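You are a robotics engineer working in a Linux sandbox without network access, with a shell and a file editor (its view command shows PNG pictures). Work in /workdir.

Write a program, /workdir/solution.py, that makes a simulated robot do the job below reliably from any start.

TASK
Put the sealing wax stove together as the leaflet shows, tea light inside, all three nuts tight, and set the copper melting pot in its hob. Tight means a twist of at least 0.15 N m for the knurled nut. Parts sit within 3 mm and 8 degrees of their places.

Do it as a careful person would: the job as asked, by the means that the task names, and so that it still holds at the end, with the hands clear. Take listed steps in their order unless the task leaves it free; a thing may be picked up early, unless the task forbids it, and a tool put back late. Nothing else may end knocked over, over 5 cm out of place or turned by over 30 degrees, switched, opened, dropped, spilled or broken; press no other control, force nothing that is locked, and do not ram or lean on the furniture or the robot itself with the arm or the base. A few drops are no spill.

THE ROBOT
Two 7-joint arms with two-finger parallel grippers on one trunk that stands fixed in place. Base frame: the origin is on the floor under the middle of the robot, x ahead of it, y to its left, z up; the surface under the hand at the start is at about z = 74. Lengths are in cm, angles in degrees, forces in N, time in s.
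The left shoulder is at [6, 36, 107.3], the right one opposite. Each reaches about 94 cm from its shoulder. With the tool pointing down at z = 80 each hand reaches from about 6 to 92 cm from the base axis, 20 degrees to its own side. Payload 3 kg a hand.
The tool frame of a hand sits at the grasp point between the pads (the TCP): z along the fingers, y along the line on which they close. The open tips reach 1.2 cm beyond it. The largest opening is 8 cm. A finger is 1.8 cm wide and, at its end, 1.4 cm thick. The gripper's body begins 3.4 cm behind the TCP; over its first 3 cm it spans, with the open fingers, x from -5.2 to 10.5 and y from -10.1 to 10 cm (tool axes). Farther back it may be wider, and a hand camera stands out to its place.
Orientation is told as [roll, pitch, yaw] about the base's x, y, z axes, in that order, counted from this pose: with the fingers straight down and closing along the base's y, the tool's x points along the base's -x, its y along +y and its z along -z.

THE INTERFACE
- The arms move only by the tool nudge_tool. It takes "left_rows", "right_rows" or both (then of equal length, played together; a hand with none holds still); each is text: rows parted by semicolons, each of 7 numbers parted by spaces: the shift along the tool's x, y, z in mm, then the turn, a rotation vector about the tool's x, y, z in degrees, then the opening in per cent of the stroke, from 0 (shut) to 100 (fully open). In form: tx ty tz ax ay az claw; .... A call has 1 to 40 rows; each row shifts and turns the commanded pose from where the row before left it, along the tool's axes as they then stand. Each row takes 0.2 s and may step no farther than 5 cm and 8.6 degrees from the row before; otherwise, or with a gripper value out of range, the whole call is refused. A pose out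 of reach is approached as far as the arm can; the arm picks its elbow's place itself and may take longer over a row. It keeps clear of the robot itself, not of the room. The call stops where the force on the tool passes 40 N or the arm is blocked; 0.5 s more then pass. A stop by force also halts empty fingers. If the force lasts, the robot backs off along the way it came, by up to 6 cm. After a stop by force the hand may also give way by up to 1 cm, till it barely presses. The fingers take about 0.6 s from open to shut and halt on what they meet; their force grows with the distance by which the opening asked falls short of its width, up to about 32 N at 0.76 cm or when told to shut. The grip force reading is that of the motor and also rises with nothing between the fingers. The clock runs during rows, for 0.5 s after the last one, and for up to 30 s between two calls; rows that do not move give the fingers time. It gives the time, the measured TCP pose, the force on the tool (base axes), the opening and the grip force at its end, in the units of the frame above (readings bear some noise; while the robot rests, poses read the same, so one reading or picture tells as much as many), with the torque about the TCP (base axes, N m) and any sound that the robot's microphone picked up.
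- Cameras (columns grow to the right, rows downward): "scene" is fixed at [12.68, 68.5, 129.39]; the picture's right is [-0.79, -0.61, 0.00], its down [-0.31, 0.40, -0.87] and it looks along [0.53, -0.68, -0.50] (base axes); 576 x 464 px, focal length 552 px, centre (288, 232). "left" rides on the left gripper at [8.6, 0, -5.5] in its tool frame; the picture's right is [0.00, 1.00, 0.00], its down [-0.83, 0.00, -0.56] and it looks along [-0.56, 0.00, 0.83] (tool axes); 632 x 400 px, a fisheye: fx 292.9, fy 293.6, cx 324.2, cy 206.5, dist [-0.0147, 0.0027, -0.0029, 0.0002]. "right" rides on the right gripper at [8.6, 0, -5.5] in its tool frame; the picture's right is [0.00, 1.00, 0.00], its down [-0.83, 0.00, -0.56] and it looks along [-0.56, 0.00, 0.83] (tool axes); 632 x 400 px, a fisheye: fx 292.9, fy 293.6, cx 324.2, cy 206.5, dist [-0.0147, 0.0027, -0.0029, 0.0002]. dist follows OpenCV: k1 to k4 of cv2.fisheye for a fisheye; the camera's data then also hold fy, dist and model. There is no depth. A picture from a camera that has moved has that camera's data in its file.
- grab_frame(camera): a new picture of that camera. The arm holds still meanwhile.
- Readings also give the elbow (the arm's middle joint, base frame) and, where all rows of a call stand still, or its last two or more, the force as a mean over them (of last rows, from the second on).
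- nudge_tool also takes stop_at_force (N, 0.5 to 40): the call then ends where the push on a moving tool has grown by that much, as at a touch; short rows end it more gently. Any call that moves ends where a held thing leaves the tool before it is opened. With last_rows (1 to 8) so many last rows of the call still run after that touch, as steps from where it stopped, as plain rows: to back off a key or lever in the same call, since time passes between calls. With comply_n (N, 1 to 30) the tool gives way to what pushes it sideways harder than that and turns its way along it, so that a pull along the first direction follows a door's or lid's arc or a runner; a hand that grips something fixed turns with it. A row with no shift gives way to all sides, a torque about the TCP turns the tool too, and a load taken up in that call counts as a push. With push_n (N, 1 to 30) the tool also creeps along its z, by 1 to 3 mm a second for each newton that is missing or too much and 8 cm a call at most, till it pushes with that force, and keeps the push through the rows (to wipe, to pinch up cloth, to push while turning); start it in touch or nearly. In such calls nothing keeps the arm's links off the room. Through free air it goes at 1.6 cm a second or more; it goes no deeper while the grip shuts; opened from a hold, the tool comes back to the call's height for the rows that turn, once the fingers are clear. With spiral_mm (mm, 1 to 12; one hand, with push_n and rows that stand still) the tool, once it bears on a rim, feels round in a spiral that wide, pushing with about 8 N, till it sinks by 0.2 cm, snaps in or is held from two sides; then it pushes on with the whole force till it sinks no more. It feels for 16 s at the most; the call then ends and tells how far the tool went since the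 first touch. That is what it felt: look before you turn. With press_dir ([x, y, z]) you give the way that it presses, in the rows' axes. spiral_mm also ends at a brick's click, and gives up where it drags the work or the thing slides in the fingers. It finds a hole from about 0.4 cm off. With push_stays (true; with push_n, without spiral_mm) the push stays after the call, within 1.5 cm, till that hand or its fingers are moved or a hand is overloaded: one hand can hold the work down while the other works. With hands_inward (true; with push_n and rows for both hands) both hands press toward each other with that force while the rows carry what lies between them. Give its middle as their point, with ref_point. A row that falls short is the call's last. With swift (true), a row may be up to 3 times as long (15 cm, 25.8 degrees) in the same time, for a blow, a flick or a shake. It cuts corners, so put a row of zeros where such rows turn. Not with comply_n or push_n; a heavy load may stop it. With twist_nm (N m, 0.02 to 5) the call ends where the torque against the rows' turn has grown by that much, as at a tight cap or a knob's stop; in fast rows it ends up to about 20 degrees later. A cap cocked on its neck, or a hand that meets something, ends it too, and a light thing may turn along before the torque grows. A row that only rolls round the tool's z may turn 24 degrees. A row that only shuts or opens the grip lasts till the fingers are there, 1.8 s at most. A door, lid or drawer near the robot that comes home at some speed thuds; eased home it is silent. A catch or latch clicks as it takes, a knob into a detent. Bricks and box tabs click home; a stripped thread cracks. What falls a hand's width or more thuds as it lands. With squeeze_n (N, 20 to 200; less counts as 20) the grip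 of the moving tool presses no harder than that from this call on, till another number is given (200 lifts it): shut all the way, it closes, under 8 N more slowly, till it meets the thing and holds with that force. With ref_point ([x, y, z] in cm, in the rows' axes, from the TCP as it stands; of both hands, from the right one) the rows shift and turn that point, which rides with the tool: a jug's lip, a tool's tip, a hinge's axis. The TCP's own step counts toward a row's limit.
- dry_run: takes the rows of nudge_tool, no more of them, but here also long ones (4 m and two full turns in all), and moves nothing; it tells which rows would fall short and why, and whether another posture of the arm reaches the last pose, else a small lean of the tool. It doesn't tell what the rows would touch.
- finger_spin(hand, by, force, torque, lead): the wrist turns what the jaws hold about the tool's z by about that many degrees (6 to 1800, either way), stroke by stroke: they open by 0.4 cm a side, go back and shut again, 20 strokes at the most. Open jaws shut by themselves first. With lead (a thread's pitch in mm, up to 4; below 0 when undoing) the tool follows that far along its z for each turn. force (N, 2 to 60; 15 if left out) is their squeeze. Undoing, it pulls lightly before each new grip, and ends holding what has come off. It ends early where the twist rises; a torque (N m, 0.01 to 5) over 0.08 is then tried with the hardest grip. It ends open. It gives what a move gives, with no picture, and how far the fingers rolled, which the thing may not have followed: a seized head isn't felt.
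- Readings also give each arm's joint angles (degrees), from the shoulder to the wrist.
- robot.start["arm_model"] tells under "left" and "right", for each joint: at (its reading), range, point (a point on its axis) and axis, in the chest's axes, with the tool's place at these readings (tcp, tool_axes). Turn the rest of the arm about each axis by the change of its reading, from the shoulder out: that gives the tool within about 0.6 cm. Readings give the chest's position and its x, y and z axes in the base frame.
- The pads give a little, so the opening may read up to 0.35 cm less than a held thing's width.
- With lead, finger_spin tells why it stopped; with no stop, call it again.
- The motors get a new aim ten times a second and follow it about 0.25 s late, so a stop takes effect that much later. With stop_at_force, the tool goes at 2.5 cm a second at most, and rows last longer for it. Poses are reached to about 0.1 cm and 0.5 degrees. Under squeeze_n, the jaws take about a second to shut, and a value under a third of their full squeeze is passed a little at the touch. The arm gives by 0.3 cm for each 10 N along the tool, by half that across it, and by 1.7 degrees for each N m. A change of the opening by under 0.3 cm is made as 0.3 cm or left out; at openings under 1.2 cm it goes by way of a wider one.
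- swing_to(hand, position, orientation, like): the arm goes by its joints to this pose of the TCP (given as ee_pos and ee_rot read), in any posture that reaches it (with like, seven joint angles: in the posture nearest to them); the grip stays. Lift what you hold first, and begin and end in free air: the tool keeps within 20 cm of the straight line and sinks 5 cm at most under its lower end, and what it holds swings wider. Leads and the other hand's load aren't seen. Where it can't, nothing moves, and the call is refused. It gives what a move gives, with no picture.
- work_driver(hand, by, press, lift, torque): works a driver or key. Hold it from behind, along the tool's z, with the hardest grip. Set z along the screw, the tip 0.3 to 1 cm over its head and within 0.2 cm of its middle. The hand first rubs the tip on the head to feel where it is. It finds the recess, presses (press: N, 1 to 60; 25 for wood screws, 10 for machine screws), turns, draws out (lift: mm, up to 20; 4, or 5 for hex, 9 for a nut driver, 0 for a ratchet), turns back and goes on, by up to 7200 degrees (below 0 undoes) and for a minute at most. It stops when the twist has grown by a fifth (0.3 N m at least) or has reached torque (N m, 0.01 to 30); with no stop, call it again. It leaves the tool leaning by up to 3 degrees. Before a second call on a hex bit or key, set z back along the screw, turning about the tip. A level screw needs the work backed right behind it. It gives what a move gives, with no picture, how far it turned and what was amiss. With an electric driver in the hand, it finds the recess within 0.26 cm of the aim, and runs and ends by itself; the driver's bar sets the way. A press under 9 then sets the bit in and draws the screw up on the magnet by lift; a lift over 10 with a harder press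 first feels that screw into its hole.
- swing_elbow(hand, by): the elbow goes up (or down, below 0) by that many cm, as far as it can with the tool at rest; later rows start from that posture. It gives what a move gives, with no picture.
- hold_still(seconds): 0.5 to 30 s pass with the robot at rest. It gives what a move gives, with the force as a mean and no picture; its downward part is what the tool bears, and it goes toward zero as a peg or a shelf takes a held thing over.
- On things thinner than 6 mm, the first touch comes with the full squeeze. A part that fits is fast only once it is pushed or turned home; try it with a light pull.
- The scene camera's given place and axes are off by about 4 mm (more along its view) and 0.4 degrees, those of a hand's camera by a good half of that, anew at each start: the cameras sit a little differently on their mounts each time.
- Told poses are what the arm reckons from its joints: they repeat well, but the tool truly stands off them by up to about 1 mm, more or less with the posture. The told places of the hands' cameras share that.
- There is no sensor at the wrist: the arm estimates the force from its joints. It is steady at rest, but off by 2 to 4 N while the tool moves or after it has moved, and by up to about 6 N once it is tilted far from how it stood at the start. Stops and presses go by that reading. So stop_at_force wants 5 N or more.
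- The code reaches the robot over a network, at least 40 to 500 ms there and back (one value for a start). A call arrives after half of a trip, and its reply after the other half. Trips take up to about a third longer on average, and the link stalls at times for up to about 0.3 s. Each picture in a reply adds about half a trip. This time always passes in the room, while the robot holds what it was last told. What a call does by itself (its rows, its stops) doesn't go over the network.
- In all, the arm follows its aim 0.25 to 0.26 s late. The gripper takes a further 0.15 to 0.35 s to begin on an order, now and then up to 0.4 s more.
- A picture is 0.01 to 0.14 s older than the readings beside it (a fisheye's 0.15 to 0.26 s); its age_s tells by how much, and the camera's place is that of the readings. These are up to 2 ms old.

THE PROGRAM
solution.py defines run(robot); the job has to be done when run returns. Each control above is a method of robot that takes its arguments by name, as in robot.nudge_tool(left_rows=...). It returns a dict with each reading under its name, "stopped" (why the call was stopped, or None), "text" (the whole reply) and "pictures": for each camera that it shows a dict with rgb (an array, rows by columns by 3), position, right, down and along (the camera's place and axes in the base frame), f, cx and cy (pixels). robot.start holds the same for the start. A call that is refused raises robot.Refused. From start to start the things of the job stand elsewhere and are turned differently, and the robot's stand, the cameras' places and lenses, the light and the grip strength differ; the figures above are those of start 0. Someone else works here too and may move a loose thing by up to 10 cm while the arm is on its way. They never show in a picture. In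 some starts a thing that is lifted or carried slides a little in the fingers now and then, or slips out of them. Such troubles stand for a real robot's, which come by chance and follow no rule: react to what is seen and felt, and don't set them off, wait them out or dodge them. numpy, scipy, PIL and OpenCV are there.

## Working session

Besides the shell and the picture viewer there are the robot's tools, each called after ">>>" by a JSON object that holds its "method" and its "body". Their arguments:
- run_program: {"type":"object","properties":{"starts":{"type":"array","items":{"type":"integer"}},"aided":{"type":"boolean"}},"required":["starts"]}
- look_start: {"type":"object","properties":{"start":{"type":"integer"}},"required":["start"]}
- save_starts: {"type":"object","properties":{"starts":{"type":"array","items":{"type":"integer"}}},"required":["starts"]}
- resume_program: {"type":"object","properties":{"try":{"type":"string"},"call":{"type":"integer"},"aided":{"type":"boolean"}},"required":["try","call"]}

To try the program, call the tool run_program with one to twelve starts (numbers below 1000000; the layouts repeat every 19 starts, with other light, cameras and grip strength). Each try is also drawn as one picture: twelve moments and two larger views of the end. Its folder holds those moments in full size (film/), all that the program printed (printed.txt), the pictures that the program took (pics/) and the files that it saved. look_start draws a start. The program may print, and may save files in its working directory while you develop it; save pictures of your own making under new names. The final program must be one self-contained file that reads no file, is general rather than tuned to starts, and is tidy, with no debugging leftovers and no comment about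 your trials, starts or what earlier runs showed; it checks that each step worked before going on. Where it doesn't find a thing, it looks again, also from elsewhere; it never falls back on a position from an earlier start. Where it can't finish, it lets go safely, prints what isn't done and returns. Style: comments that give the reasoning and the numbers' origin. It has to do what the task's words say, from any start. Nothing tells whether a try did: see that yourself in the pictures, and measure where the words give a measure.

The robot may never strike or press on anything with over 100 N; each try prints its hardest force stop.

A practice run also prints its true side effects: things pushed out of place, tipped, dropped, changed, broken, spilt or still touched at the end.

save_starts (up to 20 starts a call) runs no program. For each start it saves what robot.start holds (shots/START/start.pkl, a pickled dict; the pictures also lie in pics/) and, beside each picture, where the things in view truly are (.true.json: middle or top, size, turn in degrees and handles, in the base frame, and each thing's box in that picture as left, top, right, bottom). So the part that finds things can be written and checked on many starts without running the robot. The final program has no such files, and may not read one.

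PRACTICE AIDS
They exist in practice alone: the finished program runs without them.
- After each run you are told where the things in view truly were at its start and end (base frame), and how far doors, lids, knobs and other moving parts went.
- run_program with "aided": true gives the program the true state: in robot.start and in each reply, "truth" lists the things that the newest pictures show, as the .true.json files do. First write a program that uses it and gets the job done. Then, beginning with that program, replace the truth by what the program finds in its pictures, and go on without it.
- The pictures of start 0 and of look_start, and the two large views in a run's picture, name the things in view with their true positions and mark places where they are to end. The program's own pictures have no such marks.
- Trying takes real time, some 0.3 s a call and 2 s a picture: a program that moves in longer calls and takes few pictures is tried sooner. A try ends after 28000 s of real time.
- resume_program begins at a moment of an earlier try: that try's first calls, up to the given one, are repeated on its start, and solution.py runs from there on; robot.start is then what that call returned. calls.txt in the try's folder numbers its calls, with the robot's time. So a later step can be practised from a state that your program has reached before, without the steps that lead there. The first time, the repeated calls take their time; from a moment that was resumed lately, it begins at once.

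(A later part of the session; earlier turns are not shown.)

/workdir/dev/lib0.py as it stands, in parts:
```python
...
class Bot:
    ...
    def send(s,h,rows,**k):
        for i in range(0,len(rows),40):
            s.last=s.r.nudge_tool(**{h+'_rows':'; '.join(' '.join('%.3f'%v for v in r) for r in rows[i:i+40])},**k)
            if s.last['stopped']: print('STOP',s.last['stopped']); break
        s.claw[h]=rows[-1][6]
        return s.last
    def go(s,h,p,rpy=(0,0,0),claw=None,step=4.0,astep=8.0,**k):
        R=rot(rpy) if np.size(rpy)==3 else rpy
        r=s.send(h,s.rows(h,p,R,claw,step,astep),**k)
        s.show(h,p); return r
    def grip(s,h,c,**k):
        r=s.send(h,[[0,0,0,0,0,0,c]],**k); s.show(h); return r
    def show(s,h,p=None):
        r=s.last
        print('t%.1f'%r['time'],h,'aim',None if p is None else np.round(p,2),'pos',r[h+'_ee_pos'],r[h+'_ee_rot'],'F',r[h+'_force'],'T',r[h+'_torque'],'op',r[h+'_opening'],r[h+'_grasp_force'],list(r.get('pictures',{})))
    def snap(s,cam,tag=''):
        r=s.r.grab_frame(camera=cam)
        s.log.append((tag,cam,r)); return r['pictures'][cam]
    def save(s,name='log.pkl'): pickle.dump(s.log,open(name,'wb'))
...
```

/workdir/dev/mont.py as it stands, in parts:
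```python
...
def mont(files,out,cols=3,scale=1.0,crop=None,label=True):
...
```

View /workdir/pics/a.png

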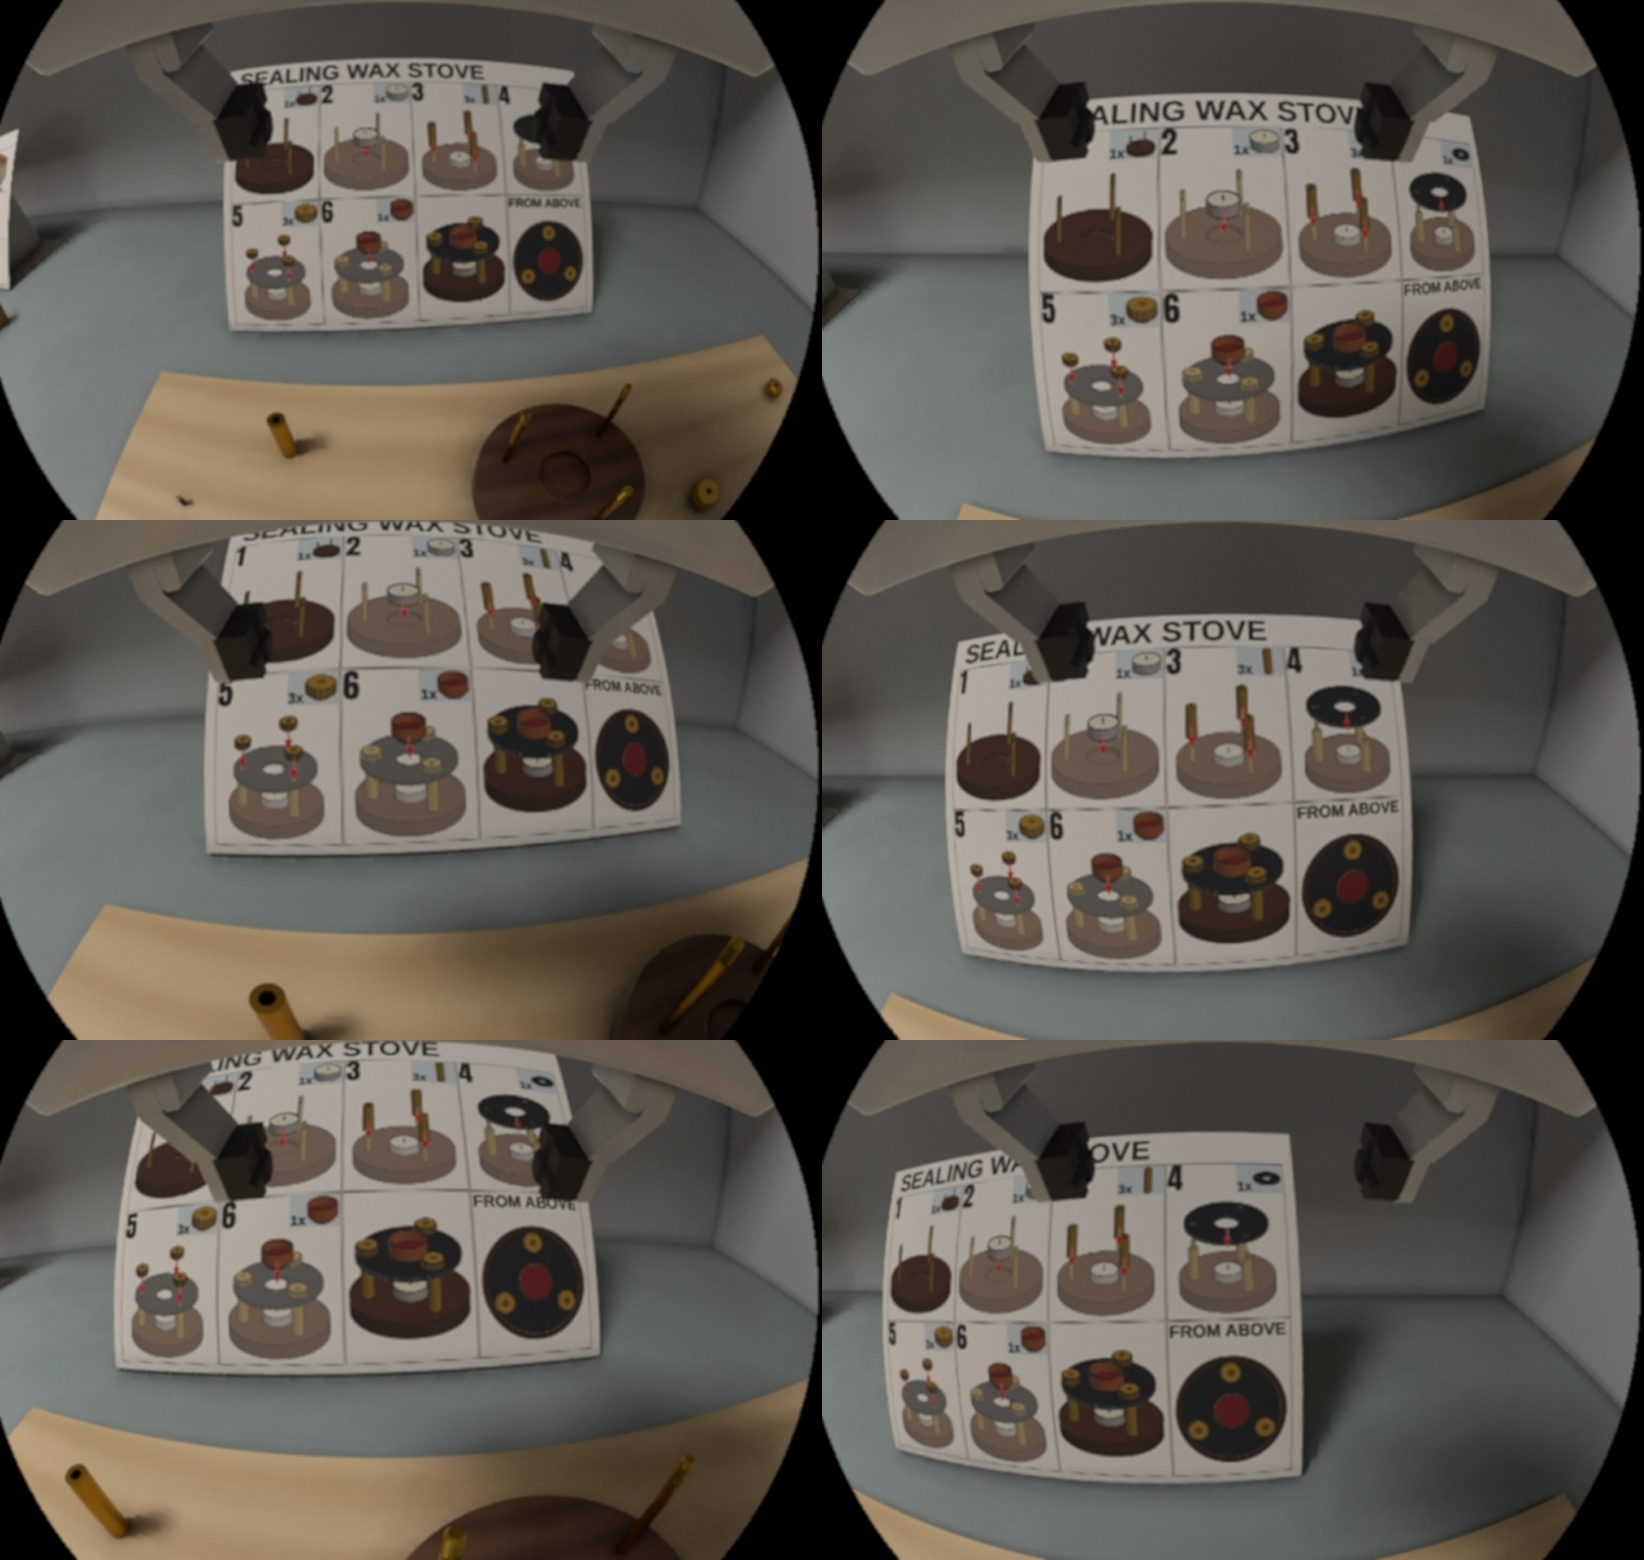

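View /workdir/pics/b.png

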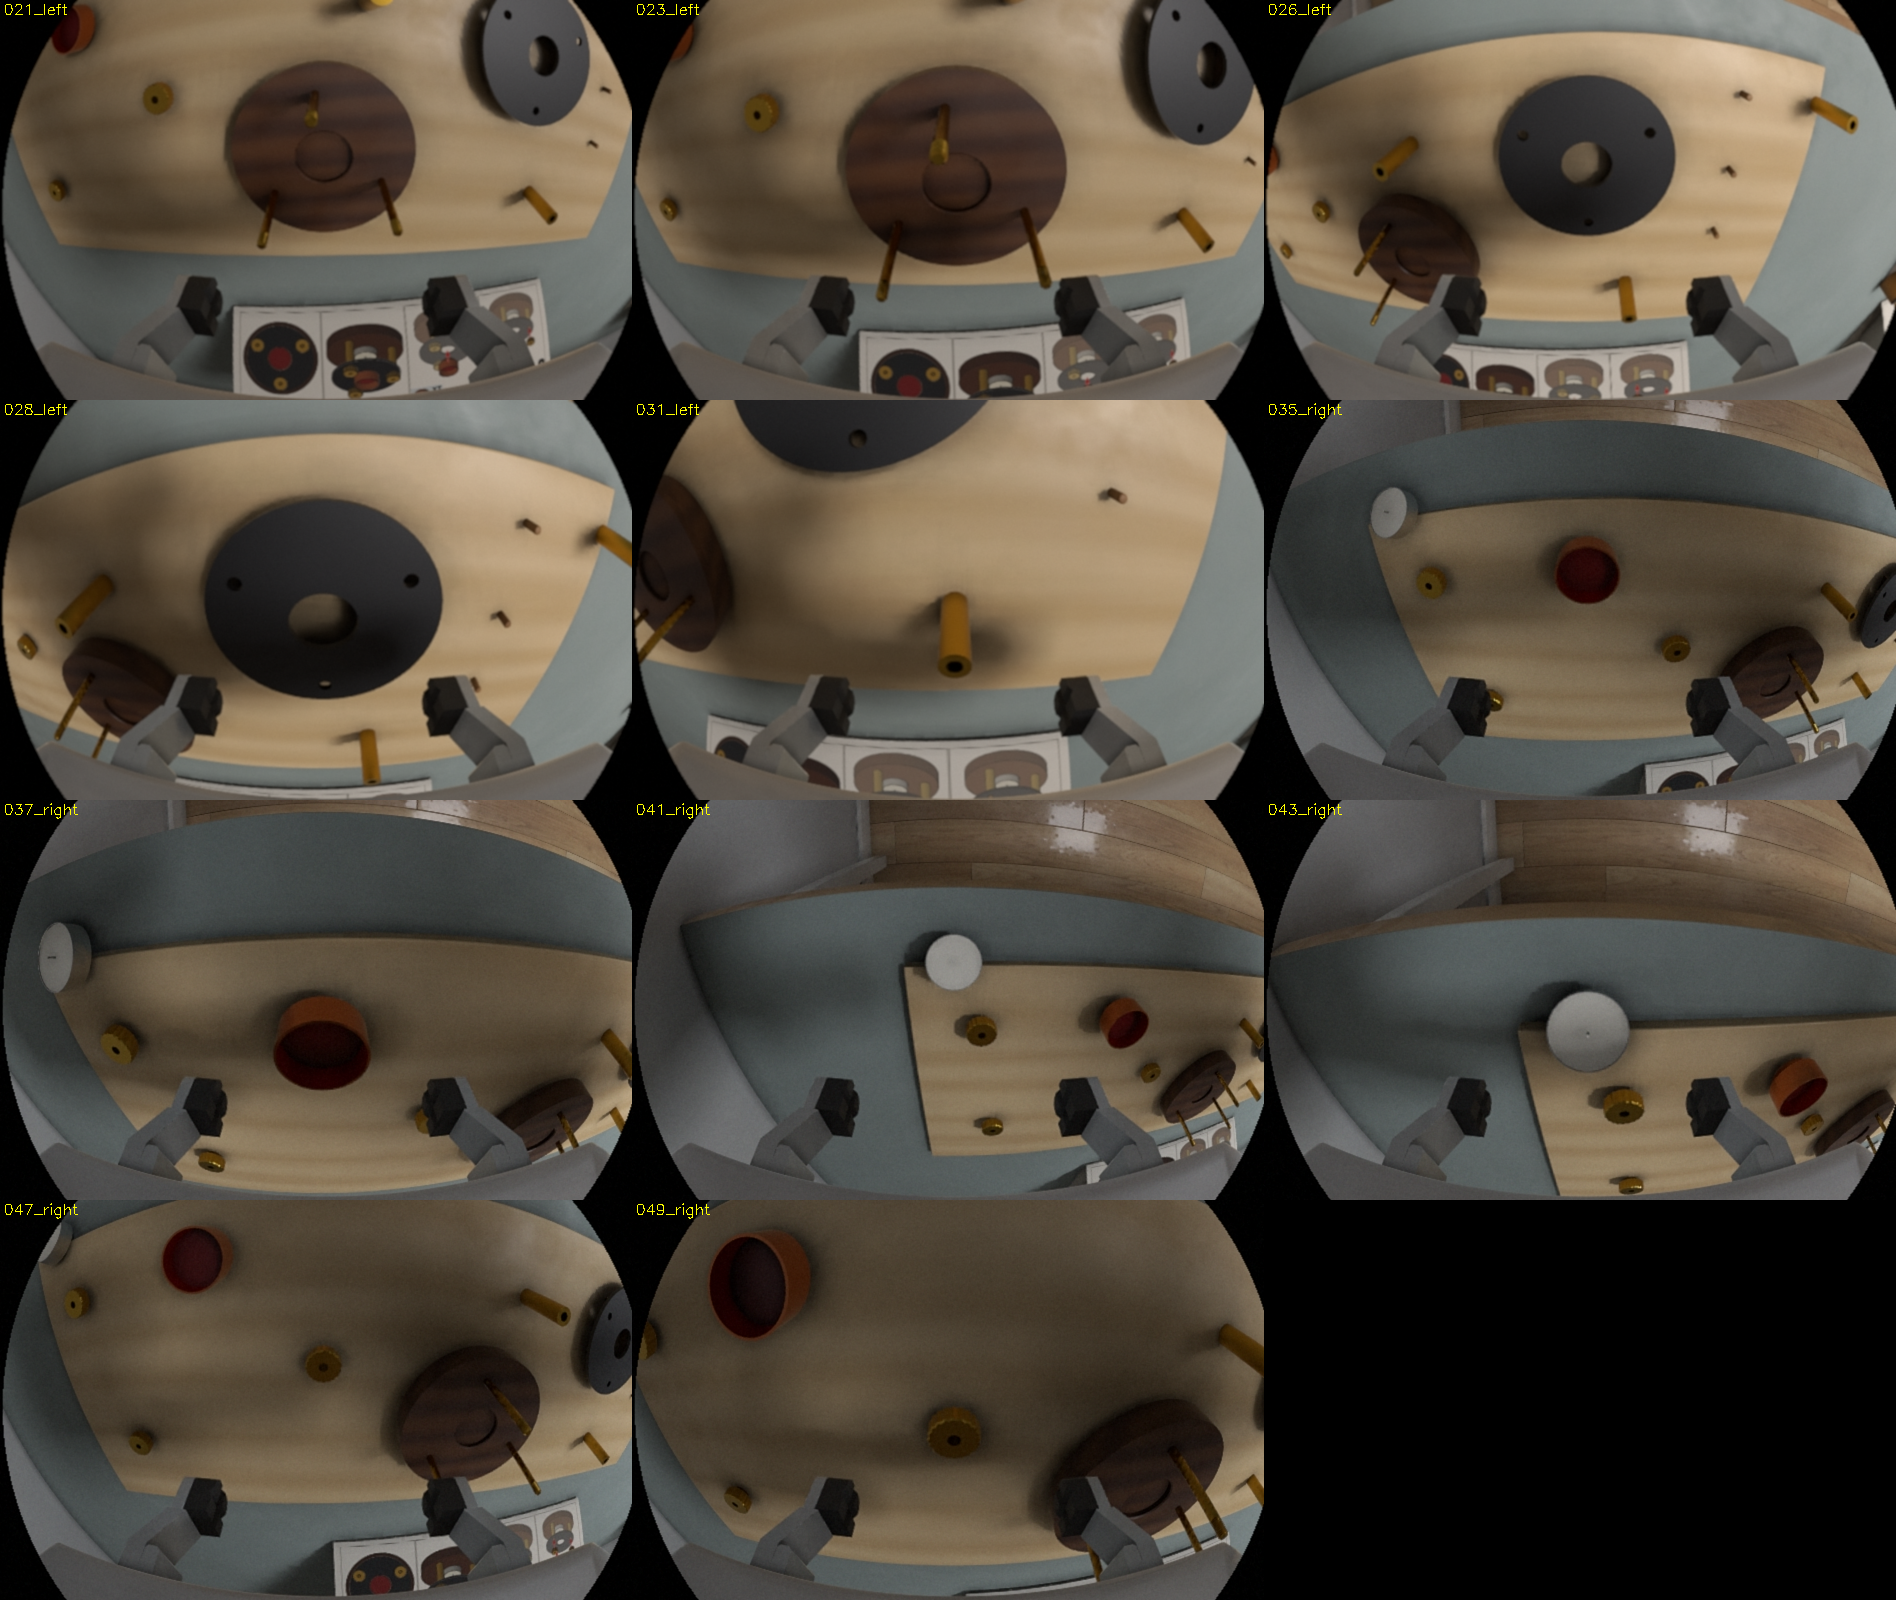

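```bash
cd /workdir; python3 - <<'E'
import pickle,numpy as np,cv2
for s in range(19):
    d=pickle.load(open(f'shots/{s}/start.pkl','rb'))
    o=[]
    for c in ('left','right'):
        p=d['pictures'][c]; g=cv2.cvtColor(p['rgb'],cv2.COLOR_RGB2GRAY).astype(np.float32)
        gs=cv2.GaussianBlur(g,(0,0),0.6)
        gm=np.hypot(cv2.Sobel(gs,5,1,0),cv2.Sobel(gs,5,0,1))[50:380,120:520]
        gb=cv2.GaussianBlur(g,(0,0),2.5)
        gm2=np.hypot(cv2.Sobel(gb,5,1,0),cv2.Sobel(gb,5,0,1))[50:380,120:520]
        n=np.median(np.abs(g-cv2.GaussianBlur(g,(0,0),1.5))[50:380,120:520])
        R=np.array([p['right'],p['down'],p['along']])
        o.append('%s sharp %.2f noise %.2f mean %s f %.1f %.1f c %.1f %.1f off %s'%(c[0],np.percentile(gm,99.5)/np.percentile(gm2,99.5),n,p['rgb'][50:380,120:520].mean((0,1)).round(),p['f'],p['fy'],p['cx'],p['cy'],np.round(p['position']-d[c+'_ee_pos'],2)))
    print(s,*o)
E
grep -n "joints allow" -r runs/003_start0/printed.txt; tail -c +2000 runs/003_start0/printed.txt | head -c 100; cat runs/003_start0/pics/021_left.json
```

```text
0 l sharp 1.96 noise 0.70 mean [120. 111.  97.] f 292.9 293.6 c 324.2 206.5 off [-8.56  0.09  5.4 ] r sharp 2.22 noise 1.14 mean [84. 78. 68.] f 292.9 293.6 c 324.2 206.5 off [-8.66  0.03  5.48]
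1 l sharp 2.38 noise 1.68 mean [124. 102.  80.] f 292.9 293.6 c 324.2 206.5 off [-8.62 -0.12  5.37] r sharp 1.95 noise 0.71 mean [105.  95.  79.] f 292.9 293.6 c 324.2 206.5 off [-8.56 -0.05  5.44]
2 l sharp 2.40 noise 1.85 mean [107. 103.  89.] f 292.9 293.6 c 324.2 206.5 off [-8.61 -0.14  5.35] r sharp 2.40 noise 0.89 mean [117. 112.  96.] f 292.9 293.6 c 324.2 206.5 off [-8.45 -0.05  5.5 ]
3 l sharp 2.49 noise 1.86 mean [112. 109.  95.] f 292.9 293.6 c 324.2 206.5 off [-8.56  0.12  5.35] r sharp 2.10 noise 0.62 mean [109.  91.  73.] f 292.9 293.6 c 324.2 206.5 off [-8.68  0.01  5.5 ]
4 l sharp 2.17 noise 1.18 mean [135. 130. 117.] f 292.9 293.6 c 324.2 206.5 off [-8.47 -0.07  5.38] r sharp 2.29 noise 1.35 mean [91. 80. 65.] f 292.9 293.6 c 324.2 206.5 off [-8.5   0.07  5.49]
5 l sharp 2.54 noise 1.50 mean [99. 96. 84.] f 292.9 293.6 c 324.2 206.5 off [-8.51 -0.06  5.38] r sharp 2.48 noise 0.93 mean [94. 90. 80.] f 292.9 293.6 c 324.2 206.5 off [-8.48  0.03  5.51]
6 l sharp 2.37 noise 1.34 mean [124. 121. 106.] f 292.9 293.6 c 324.2 206.5 off [-8.48 -0.01  5.38] r sharp 2.29 noise 1.53 mean [98. 95. 81.] f 292.9 293.6 c 324.2 206.5 off [-8.6   0.08  5.51]
7 l sharp 2.54 noise 1.44 mean [137. 125. 108.] f 292.9 293.6 c 324.2 206.5 off [-8.66  0.09  5.38] r sharp 2.09 noise 1.42 mean [109. 108.  94.] f 292.9 293.6 c 324.2 206.5 off [-8.62 -0.13  5.5 ]
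8 l sharp 2.04 noise 0.93 mean [121. 116. 102.] f 292.9 293.6 c 324.2 206.5 off [-8.65  0.01  5.4 ] r sharp 2.36 noise 1.20 mean [113. 108.  97.] f 292.9 293.6 c 324.2 206.5 off [-8.55 -0.1   5.51]
9 l sharp 2.27 noise 0.84 mean [113. 110.  97.] f 292.9 293.6 c 324.2 206.5 off [-8.67 -0.07  5.38] r sharp 1.95 noise 0.57 mean [74. 75. 70.] f 292.9 293.6 c 324.2 206.5 off [-8.48 -0.09  5.5 ]
10 l sharp 2.19 noise 1.21 mean [108. 104.  94.] f 292.9 293.6 c 324.2 206.5 off [-8.63  0.08  5.39] r sharp 2.02 noise 1.81 mean [115. 104.  89.] f 292.9 293.6 c 324.2 206.5 off [-8.62 -0.09  5.49]
11 l sharp 2.26 noise 1.59 mean [114. 105.  91.] f 292.9 293.6 c 324.2 206.5 off [-8.71  0.04  5.38] r sharp 2.03 noise 0.98 mean [104.  96.  83.] f 292.9 293.6 c 324.2 206.5 off [-8.57 -0.11  5.48]
12 l sharp 2.28 noise 0.72 mean [109. 108.  95.] f 292.9 293.6 c 324.2 206.5 off [-8.72  0.    5.36] r sharp 2.27 noise 0.73 mean [90. 90. 81.] f 292.9 293.6 c 324.2 206.5 off [-8.55 -0.12  5.52]
13 l sharp 2.35 noise 0.80 mean [128. 120. 104.] f 292.9 293.6 c 324.2 206.5 off [-8.44  0.03  5.35] r sharp 2.01 noise 0.55 mean [84. 82. 71.] f 292.9 293.6 c 324.2 206.5 off [-8.61  0.1   5.51]
14 l sharp 1.96 noise 1.23 mean [113. 104.  90.] f 292.9 293.6 c 324.2 206.5 off [-8.62  0.05  5.39] r sharp 2.22 noise 1.32 mean [109. 103.  90.] f 292.9 293.6 c 324.2 206.5 off [-8.59 -0.09  5.48]
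15 l sharp 2.45 noise 1.57 mean [114. 113. 101.] f 292.9 293.6 c 324.2 206.5 off [-8.6  -0.12  5.38] r sharp 2.12 noise 1.40 mean [97. 92. 80.] f 292.9 293.6 c 324.2 206.5 off [-8.47 -0.03  5.5 ]
16 l sharp 2.53 noise 1.15 mean [111. 102.  88.] f 292.9 293.6 c 324.2 206.5 off [-8.64  0.05  5.38] r sharp 2.26 noise 1.09 mean [95. 89. 77.] f 292.9 293.6 c 324.2 206.5 off [-8.61 -0.11  5.47]
17 l sharp 2.15 noise 0.92 mean [135. 131. 120.] f 292.9 293.6 c 324.2 206.5 off [-8.65 -0.09  5.38] r sharp 2.23 noise 0.66 mean [124. 114.  97.] f 292.9 293.6 c 324.2 206.5 off [-8.5  -0.12  5.5 ]
18 l sharp 2.20 noise 0.99 mean [107.  97.  82.] f 292.9 293.6 c 324.2 206.5 off [-8.53  0.08  5.37] r sharp 1.99 noise 1.72 mean [107. 100.  86.] f 292.9 293.6 c 324.2 206.5 off [-8.66  0.04  5.48]
21:right joints allow a turn about the tool's z of: [160.0, -260.0]
24:dict_keys(['stopped', 'text', 'time', 'left_ee_pos', 'left_ee_rot', 'left_force', 'left_torque', 'left_opening', 'left_grasp_force', 'left_joint angles', 'left_elbow', 'right_ee_pos', 'right_ee_rot', 'right_force', 'right_torque', 'right_opening', 'right_grasp_force', 'right_joint angles', 'right_elbow', "right joints allow a turn about the tool's z of", 'chest position', 'chest axes', 'truth', 'pictures'])
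eft_ee_pos: [56.79, 20.65, 104.54]
left_ee_rot: [0.0, 0.0, 0.1]
left_force: [-0.6, -0.8, -0.4]
left_{"position": [64.02, 2.51, 95.33], "right": [-0.0003, 1.0, -0.001], "down": [0.8299, 0.0008, 0.558], "along": [0.558, -0.0006, -0.8299], "f": 292.9, "cx": 324.2, "cy": 206.5, "fy": 293.6, "dist": [-0.0147, 0.0027, -0.0029, 0.0002], "model": "fisheye", "age_s": 0.234}
```

```bash
cd /workdir; cat > dev/e2.py <<'E'
def run(robot):
    b=Bot(robot)
    b.go('right',[50,-35,100])
    # command semantics
    b.go('left',[60,17,92])
    for i in range(3): b.send('left',[[0,0,0,0,0,0,100]]); b.show('left')
    for i in range(5): b.send('left',[[0.3,0,0,0,0,0,100]]); b.show('left')
    for i in range(5): b.send('left',[[0,-1,0,0,0,0,100]]); b.show('left')
    for i in range(4): b.go('left',[60,17,90])
    b.go('left',[63,17,84]); b.snap('left','plate')
    b.go('left',[63,17,80]); b.snap('left','plate')
    b.go('left',[55,17,90],[0,-50,0]);
    b.go('left',[57,17,82],[0,-50,0]); b.snap('left','plate side')
    b.go('left',[70,20,95],[0,0,0]);
    b.go('left',[75.4,30.4,81],[0,0,0]); b.snap('left','pillar')
    b.go('left',[81,30.4,83],[0,30,0]); b.snap('left','pillar')
    b.go('left',[78,20,95],[0,0,0]);
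    b.go('left',[78,0.6,86],[0,0,0]); b.snap('left','base')
    b.go('left',[84,0.6,88],[0,25,0]); b.snap('left','base')
    b.go('left',[78,0.6,90],[0,-40,0]);
    b.go('left',[76,0.6,87],[0,-45,0]); b.snap('left','base')
    b.go('left',[78,0.6,92],[0,0,-60]); b.snap('left','base')
    b.go('left',[78,0.6,86],[0,0,-60]); b.snap('left','base')
    b.go('left',[78,0.6,92],[0,0,-60]);
    b.go('left',[78,0.6,92],[0,0,60]); b.snap('left','base')
    b.go('left',[78,0.6,86],[0,0,60]); b.snap('left','base')
    b.go('left',[78,0.6,92],[0,0,60]);
    b.go('left',[60,30,100])
    b.go('right',[72,-32.2,90],[0,-50,0]);
    b.go('right',[73,-32.2,82],[0,-50,0]); b.snap('right','pot side')
    b.go('right',[62,-20,90],[0,-50,0]);
    b.go('right',[62,-20,82],[0,-50,0]); b.snap('right','nut side')
    b.go('right',[60.7,-19.9,90]);
    b.go('right',[60.7,-19.9,77.5]); b.snap('right','nut')
    b.go('right',[60.7,-19.9,76.3]); b.grip('right',0); b.snap('right','nut held')
    b.go('right',[60.7,-19.9,85]); b.snap('right','nut held')
    b.go('right',[60.7,-19.9,76.3]); b.grip('right',100)
    b.go('right',[60.7,-19.9,90]);
    b.grip('right',0);b.snap('right','shut')
    b.grip('right',30);b.snap('right','30')
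    b.grip('right',60);b.snap('right','60')
    b.save()
E
cat dev/lib0.py dev/e2.py > solution.py
```

```text
(no output)
```

>>> {"method": "run_program", "body": {"starts": [5], "aided": true}}

```text
start 5: the program ran to its end; ended at 73 s after 73 calls; force stops 0; side effects: none; picture: runs/004_start5/film.png
truly, at the start (base frame, cm): stove base middle [78.1, 0.6, 79.0], turned -109.0 degrees; tea light middle [70.5, -20.9, 75.7], turned 127.0 degrees; brass pillar middle [75.4, 30.4, 77.2], turned 98.0 degrees; brass pillar middle [51.6, 32.7, 76.3], turned 39.0 degrees; brass pillar middle [61.5, -1.8, 77.2], turned 103.0 degrees; hob plate middle [63.0, 17.0, 76.5], turned -90.0 degrees; copper melting pot middle [72.9, -32.2, 76.2], turned -71.0 degrees; knurled nut middle [64.3, -11.3, 75.6], turned 110.0 degrees; knurled nut middle [60.7, -19.9, 75.6], turned 152.0 degrees; knurled nut middle [72.8, -26.3, 75.6], turned 177.0 degrees; stove work board middle [69.0, -1.0, 75.1], turned -90.0 degrees
truly, at the end (base frame, cm): stove base middle [78.1, 0.6, 79.0], turned -109.0 degrees; tea light middle [70.5, -20.9, 75.7], turned 127.0 degrees; brass pillar middle [75.4, 30.4, 77.2], turned 98.0 degrees; brass pillar middle [51.6, 32.7, 76.3], turned 39.0 degrees; brass pillar middle [61.5, -1.8, 77.2], turned 103.0 degrees; hob plate middle [63.0, 17.0, 76.5], turned -90.0 degrees; copper melting pot middle [72.9, -32.2, 76.2], turned -71.0 degrees; knurled nut middle [64.3, -11.3, 75.6], turned 110.0 degrees; knurled nut middle [60.8, -19.8, 75.6], turned 152.0 degrees; knurled nut middle [72.8, -26.3, 75.6], turned 177.0 degrees; stove work board middle [69.0, -1.0, 75.1], turned -90.0 degrees
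 op 8.0 0.0 []
t45.6 left aim [78.   0.6 92. ] pos [78.02, 0.61, 91.91] [0.0, 0.0, 60.3] F [0.5, 0.4, -1.0] T [0.16, 0.06, 0.08] op 8.0 0.1 []
t46.8 left aim [78.   0.6 86. ] pos [77.97, 0.62, 86.02] [0.0, 0.1, 60.0] F [1.8, -1.2, -0.6] T [0.05, 0.13, 0.01] op 8.0 0.1 []
t48.0 left aim [78.   0.6 92. ] pos [78.0, 0.53, 91.95] [0.0, 0.0, 60.1] F [0.7, -1.0, -2.3] T [0.19, 0.05, 0.06] op 8.0 0.0 []
t51.4 left aim [ 60  30 100] pos [60.15, 29.95, 100.05] [0.5, -0.2, -0.3] F [1.5, -0.3, -0.7] T [0.17, 0.16, 0.03] op 8.0 0.0 []
t53.5 right aim [ 72.  -32.2  90. ] pos [72.03, -32.24, 89.91] [0.0, -49.7, -0.1] F [1.6, -0.8, 1.3] T [-0.04, 0.15, 0.25] op 8.0 0.1 []
t54.7 right aim [ 73.  -32.2  82. ] pos [72.54, -32.3, 85.93] [-0.1, -49.8, -0.1] F [-0.9, 1.2, 0.8] T [-0.08, 0.19, 0.02] op 8.0 0.1 []
t55.8 right aim [ 62 -20  90] pos [71.88, -31.25, 86.31] [-0.1, -49.8, -0.1] F [0.4, 0.8, 0.2] T [-0.14, 0.13, 0.03] op 8.0 0.0 []
t56.6 right aim [ 62 -20  82] pos [71.47, -30.88, 86.27] [-0.5, -49.4, 0.2] F [-0.5, -0.3, 1.1] T [-0.15, 0.08, 0.08] op 8.0 0.0 []
t58.8 right aim [ 60.7 -19.9  90. ] pos [60.66, -19.9, 90.06] [0.3, 0.0, 0.0] F [-0.1, -0.5, 1.0] T [0.17, -0.11, 0.19] op 8.0 0.1 []
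t60.2 right aim [ 60.7 -19.9  77.5] pos [60.78, -19.9, 77.42] [-0.1, 0.0, -0.1] F [-1.9, -0.1, 2.0] T [-0.07, -0.38, 0.04] op 8.0 0.1 []
t61.2 right aim [ 60.7 -19.9  76.3] pos [60.67, -19.95, 76.38] [-0.1, -0.1, -0.1] F [-1.5, 0.4, 2.4] T [-0.04, -0.26, -0.08] op 8.0 0.0 []
t62.6 right aim None pos [60.66, -19.93, 76.34] [-0.1, -0.1, -0.1] F [-1.1, -0.2, 2.2] T [0.1, -0.23, 0.04] op 2.42 31.9 []
t64.1 right aim [ 60.7 -19.9  85. ] pos [60.72, -19.95, 84.92] [-0.1, 0.0, -0.1] F [-0.2, 0.2, -0.7] T [0.13, -0.37, 0.04] op 2.42 32.2 []
t65.5 right aim [ 60.7 -19.9  76.3] pos [60.74, -19.78, 76.45] [0.4, 0.1, 0.4] F [-1.7, -0.8, 0.2] T [0.22, -0.29, 0.06] op 2.42 32.5 []
t67.5 right aim None pos [60.74, -19.78, 76.42] [0.3, 0.1, 0.4] F [-1.7, -0.7, 0.3] T [0.2, -0.26, 0.07] op 8.0 0.0 []
t68.9 right aim [ 60.7 -19.9  90. ] pos [60.57, -19.93, 89.95] [-0.3, -0.3, -0.1] F [-0.5, -0.3, -0.9] T [0.0, -0.3, 0.14] op 8.0 0.1 []
t70.5 right aim None pos [60.61, -19.89, 89.98] [0.0, -0.2, -0.1] F [-0.6, -0.5, -0.5] T [0.02, -0.3, 0.09] op 0.0 25.3 []
t71.9 right aim None pos [60.61, -19.89, 89.98] [0.0, -0.2, -0.1] F [-0.5, -0.4, -0.5] T [0.04, -0.32, 0.08] op 2.39 0.1 []
t73.2 right aim None pos [60.61, -19.89, 89.98] [0.0, -0.2, -0.1] F [-0.5, -0.5, -0.5] T [0.0, -0.3, 0.12] op 4.8 0.0 []
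```

```bash
cd /workdir; cut -c1-150 runs/004_start5/printed.txt | head -22; grep -i stop runs/004_start5/printed.txt;  python3 - <<'E'
import glob,cv2,sys
sys.path.insert(0,'dev'); from mont import mont
f=sorted(glob.glob('runs/004_start5/pics/*.png')); f=[x for x in f if '000_' not in x]
mont(f[:12],'pics/a.png',3,1.5,(120,40,520,360))
mont(f[12:],'pics/b.png',3,1.5,(120,100,520,400))
E
```

```text
t1.4 right aim [ 50 -35 100] pos [49.93, -35.01, 99.93] [0.1, 0.0, 0.2] F [-0.2, -0.4, 1.4] T [0.17, -0.18, 0.26] op 8.0 0.1 []
t3.0 left aim [60 17 92] pos [60.04, 16.98, 92.02] [0.1, 0.2, 0.1] F [-0.7, 0.2, 0.7] T [0.01, -0.01, -0.05] op 8.0 0.1 []
t3.8 left aim None pos [60.02, 16.98, 91.99] [0.0, 0.0, 0.1] F [0.1, 0.2, 0.0] T [0.02, 0.09, -0.01] op 8.0 0.1 []
t4.6 left aim None pos [60.02, 16.98, 91.99] [0.0, 0.0, 0.1] F [0.1, 0.2, 0.0] T [0.0, 0.09, -0.02] op 8.0 0.1 []
t5.4 left aim None pos [60.02, 16.98, 91.99] [0.0, 0.0, 0.1] F [0.1, 0.2, -0.1] T [0.01, 0.08, -0.01] op 8.0 0.0 []
t6.3 left aim None pos [60.02, 16.98, 91.99] [0.0, 0.0, 0.1] F [0.0, 0.3, -0.1] T [-0.01, 0.08, -0.01] op 8.0 0.0 []
t7.1 left aim None pos [59.93, 16.95, 91.98] [0.0, 0.0, 0.1] F [0.2, -0.1, -0.7] T [0.04, 0.13, 0.08] op 8.0 0.0 []
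t7.9 left aim None pos [59.98, 16.99, 91.98] [0.0, 0.0, 0.1] F [1.0, -0.3, -0.8] T [-0.02, 0.15, 0.05] op 8.0 0.1 []
t8.7 left aim None pos [59.9, 16.93, 91.98] [0.0, 0.0, 0.0] F [0.9, 0.0, 0.1] T [0.1, 0.2, 0.07] op 8.0 0.0 []
t9.5 left aim None pos [59.93, 16.98, 91.96] [0.0, 0.0, 0.1] F [0.9, -0.2, 0.1] T [0.16, 0.18, 0.08] op 8.0 0.1 []
t10.3 left aim None pos [59.81, 16.91, 91.98] [0.0, 0.0, 0.1] F [1.1, 1.0, -0.5] T [0.08, 0.16, 0.02] op 8.0 0.1 []
t11.1 left aim None pos [59.89, 16.82, 91.96] [0.0, 0.0, 0.1] F [0.9, 0.0, 0.2] T [0.06, 0.13, 0.09] op 8.0 0.1 []
t11.9 left aim None pos [59.85, 16.67, 91.96] [0.0, 0.0, 0.1] F [0.4, 1.0, 0.3] T [-0.01, 0.02, 0.06] op 8.0 0.1 []
t12.7 left aim None pos [59.91, 16.6, 91.96] [0.0, 0.0, 0.1] F [0.6, 1.0, 0.7] T [-0.05, 0.1, 0.02] op 8.0 0.0 []
t13.5 left aim None pos [59.86, 16.43, 91.94] [0.0, 0.0, 0.0] F [0.8, 0.4, 0.4] T [0.0, 0.09, 0.01] op 8.0 0.1 []
t14.3 left aim [60 17 90] pos [60.02, 17.07, 90.07] [0.0, 0.0, 0.1] F [1.2, -0.8, 0.7] T [0.22, 0.12, 0.1] op 8.0 0.1 []
t15.2 left aim [60 17 90] pos [59.94, 16.99, 89.98] [0.0, 0.0, 0.1] F [1.5, -0.2, 0.6] T [0.17, 0.26, 0.09] op 8.0 0.0 []
t16.0 left aim [60 17 90] pos [60.03, 17.03, 89.97] [0.0, 0.0, -0.4] F [1.0, -0.1, 0.5] T [0.04, -0.03, 0.03] op 8.0 0.1 []
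t16.8 left aim [60 17 90] pos [59.98, 16.96, 90.08] [0.0, 0.0, 0.1] F [1.8, -0.4, -0.8] T [0.12, 0.05, -0.05] op 8.0 0.1 []
t17.8 left aim [63 17 84] pos [63.03, 17.0, 83.98] [0.0, 0.1, 0.0] F [0.0, 0.9, 1.3] T [-0.06, -0.11, 0.09] op 8.0 0.1 []
t18.9 left aim [63 17 80] pos [63.01, 17.04, 79.97] [0.0, 0.1, 0.1] F [0.0, 0.2, -0.7] T [0.13, -0.07, 0.04] op 8.0 0.0 []
t21.4 left aim [55 17 90] pos [54.9, 16.97, 90.15] [-0.2, -50.0, 0.1] F [1.2, -2.0, 0.9] T [0.31, 0.1, 0.17] op 8.0 0.1 []
```

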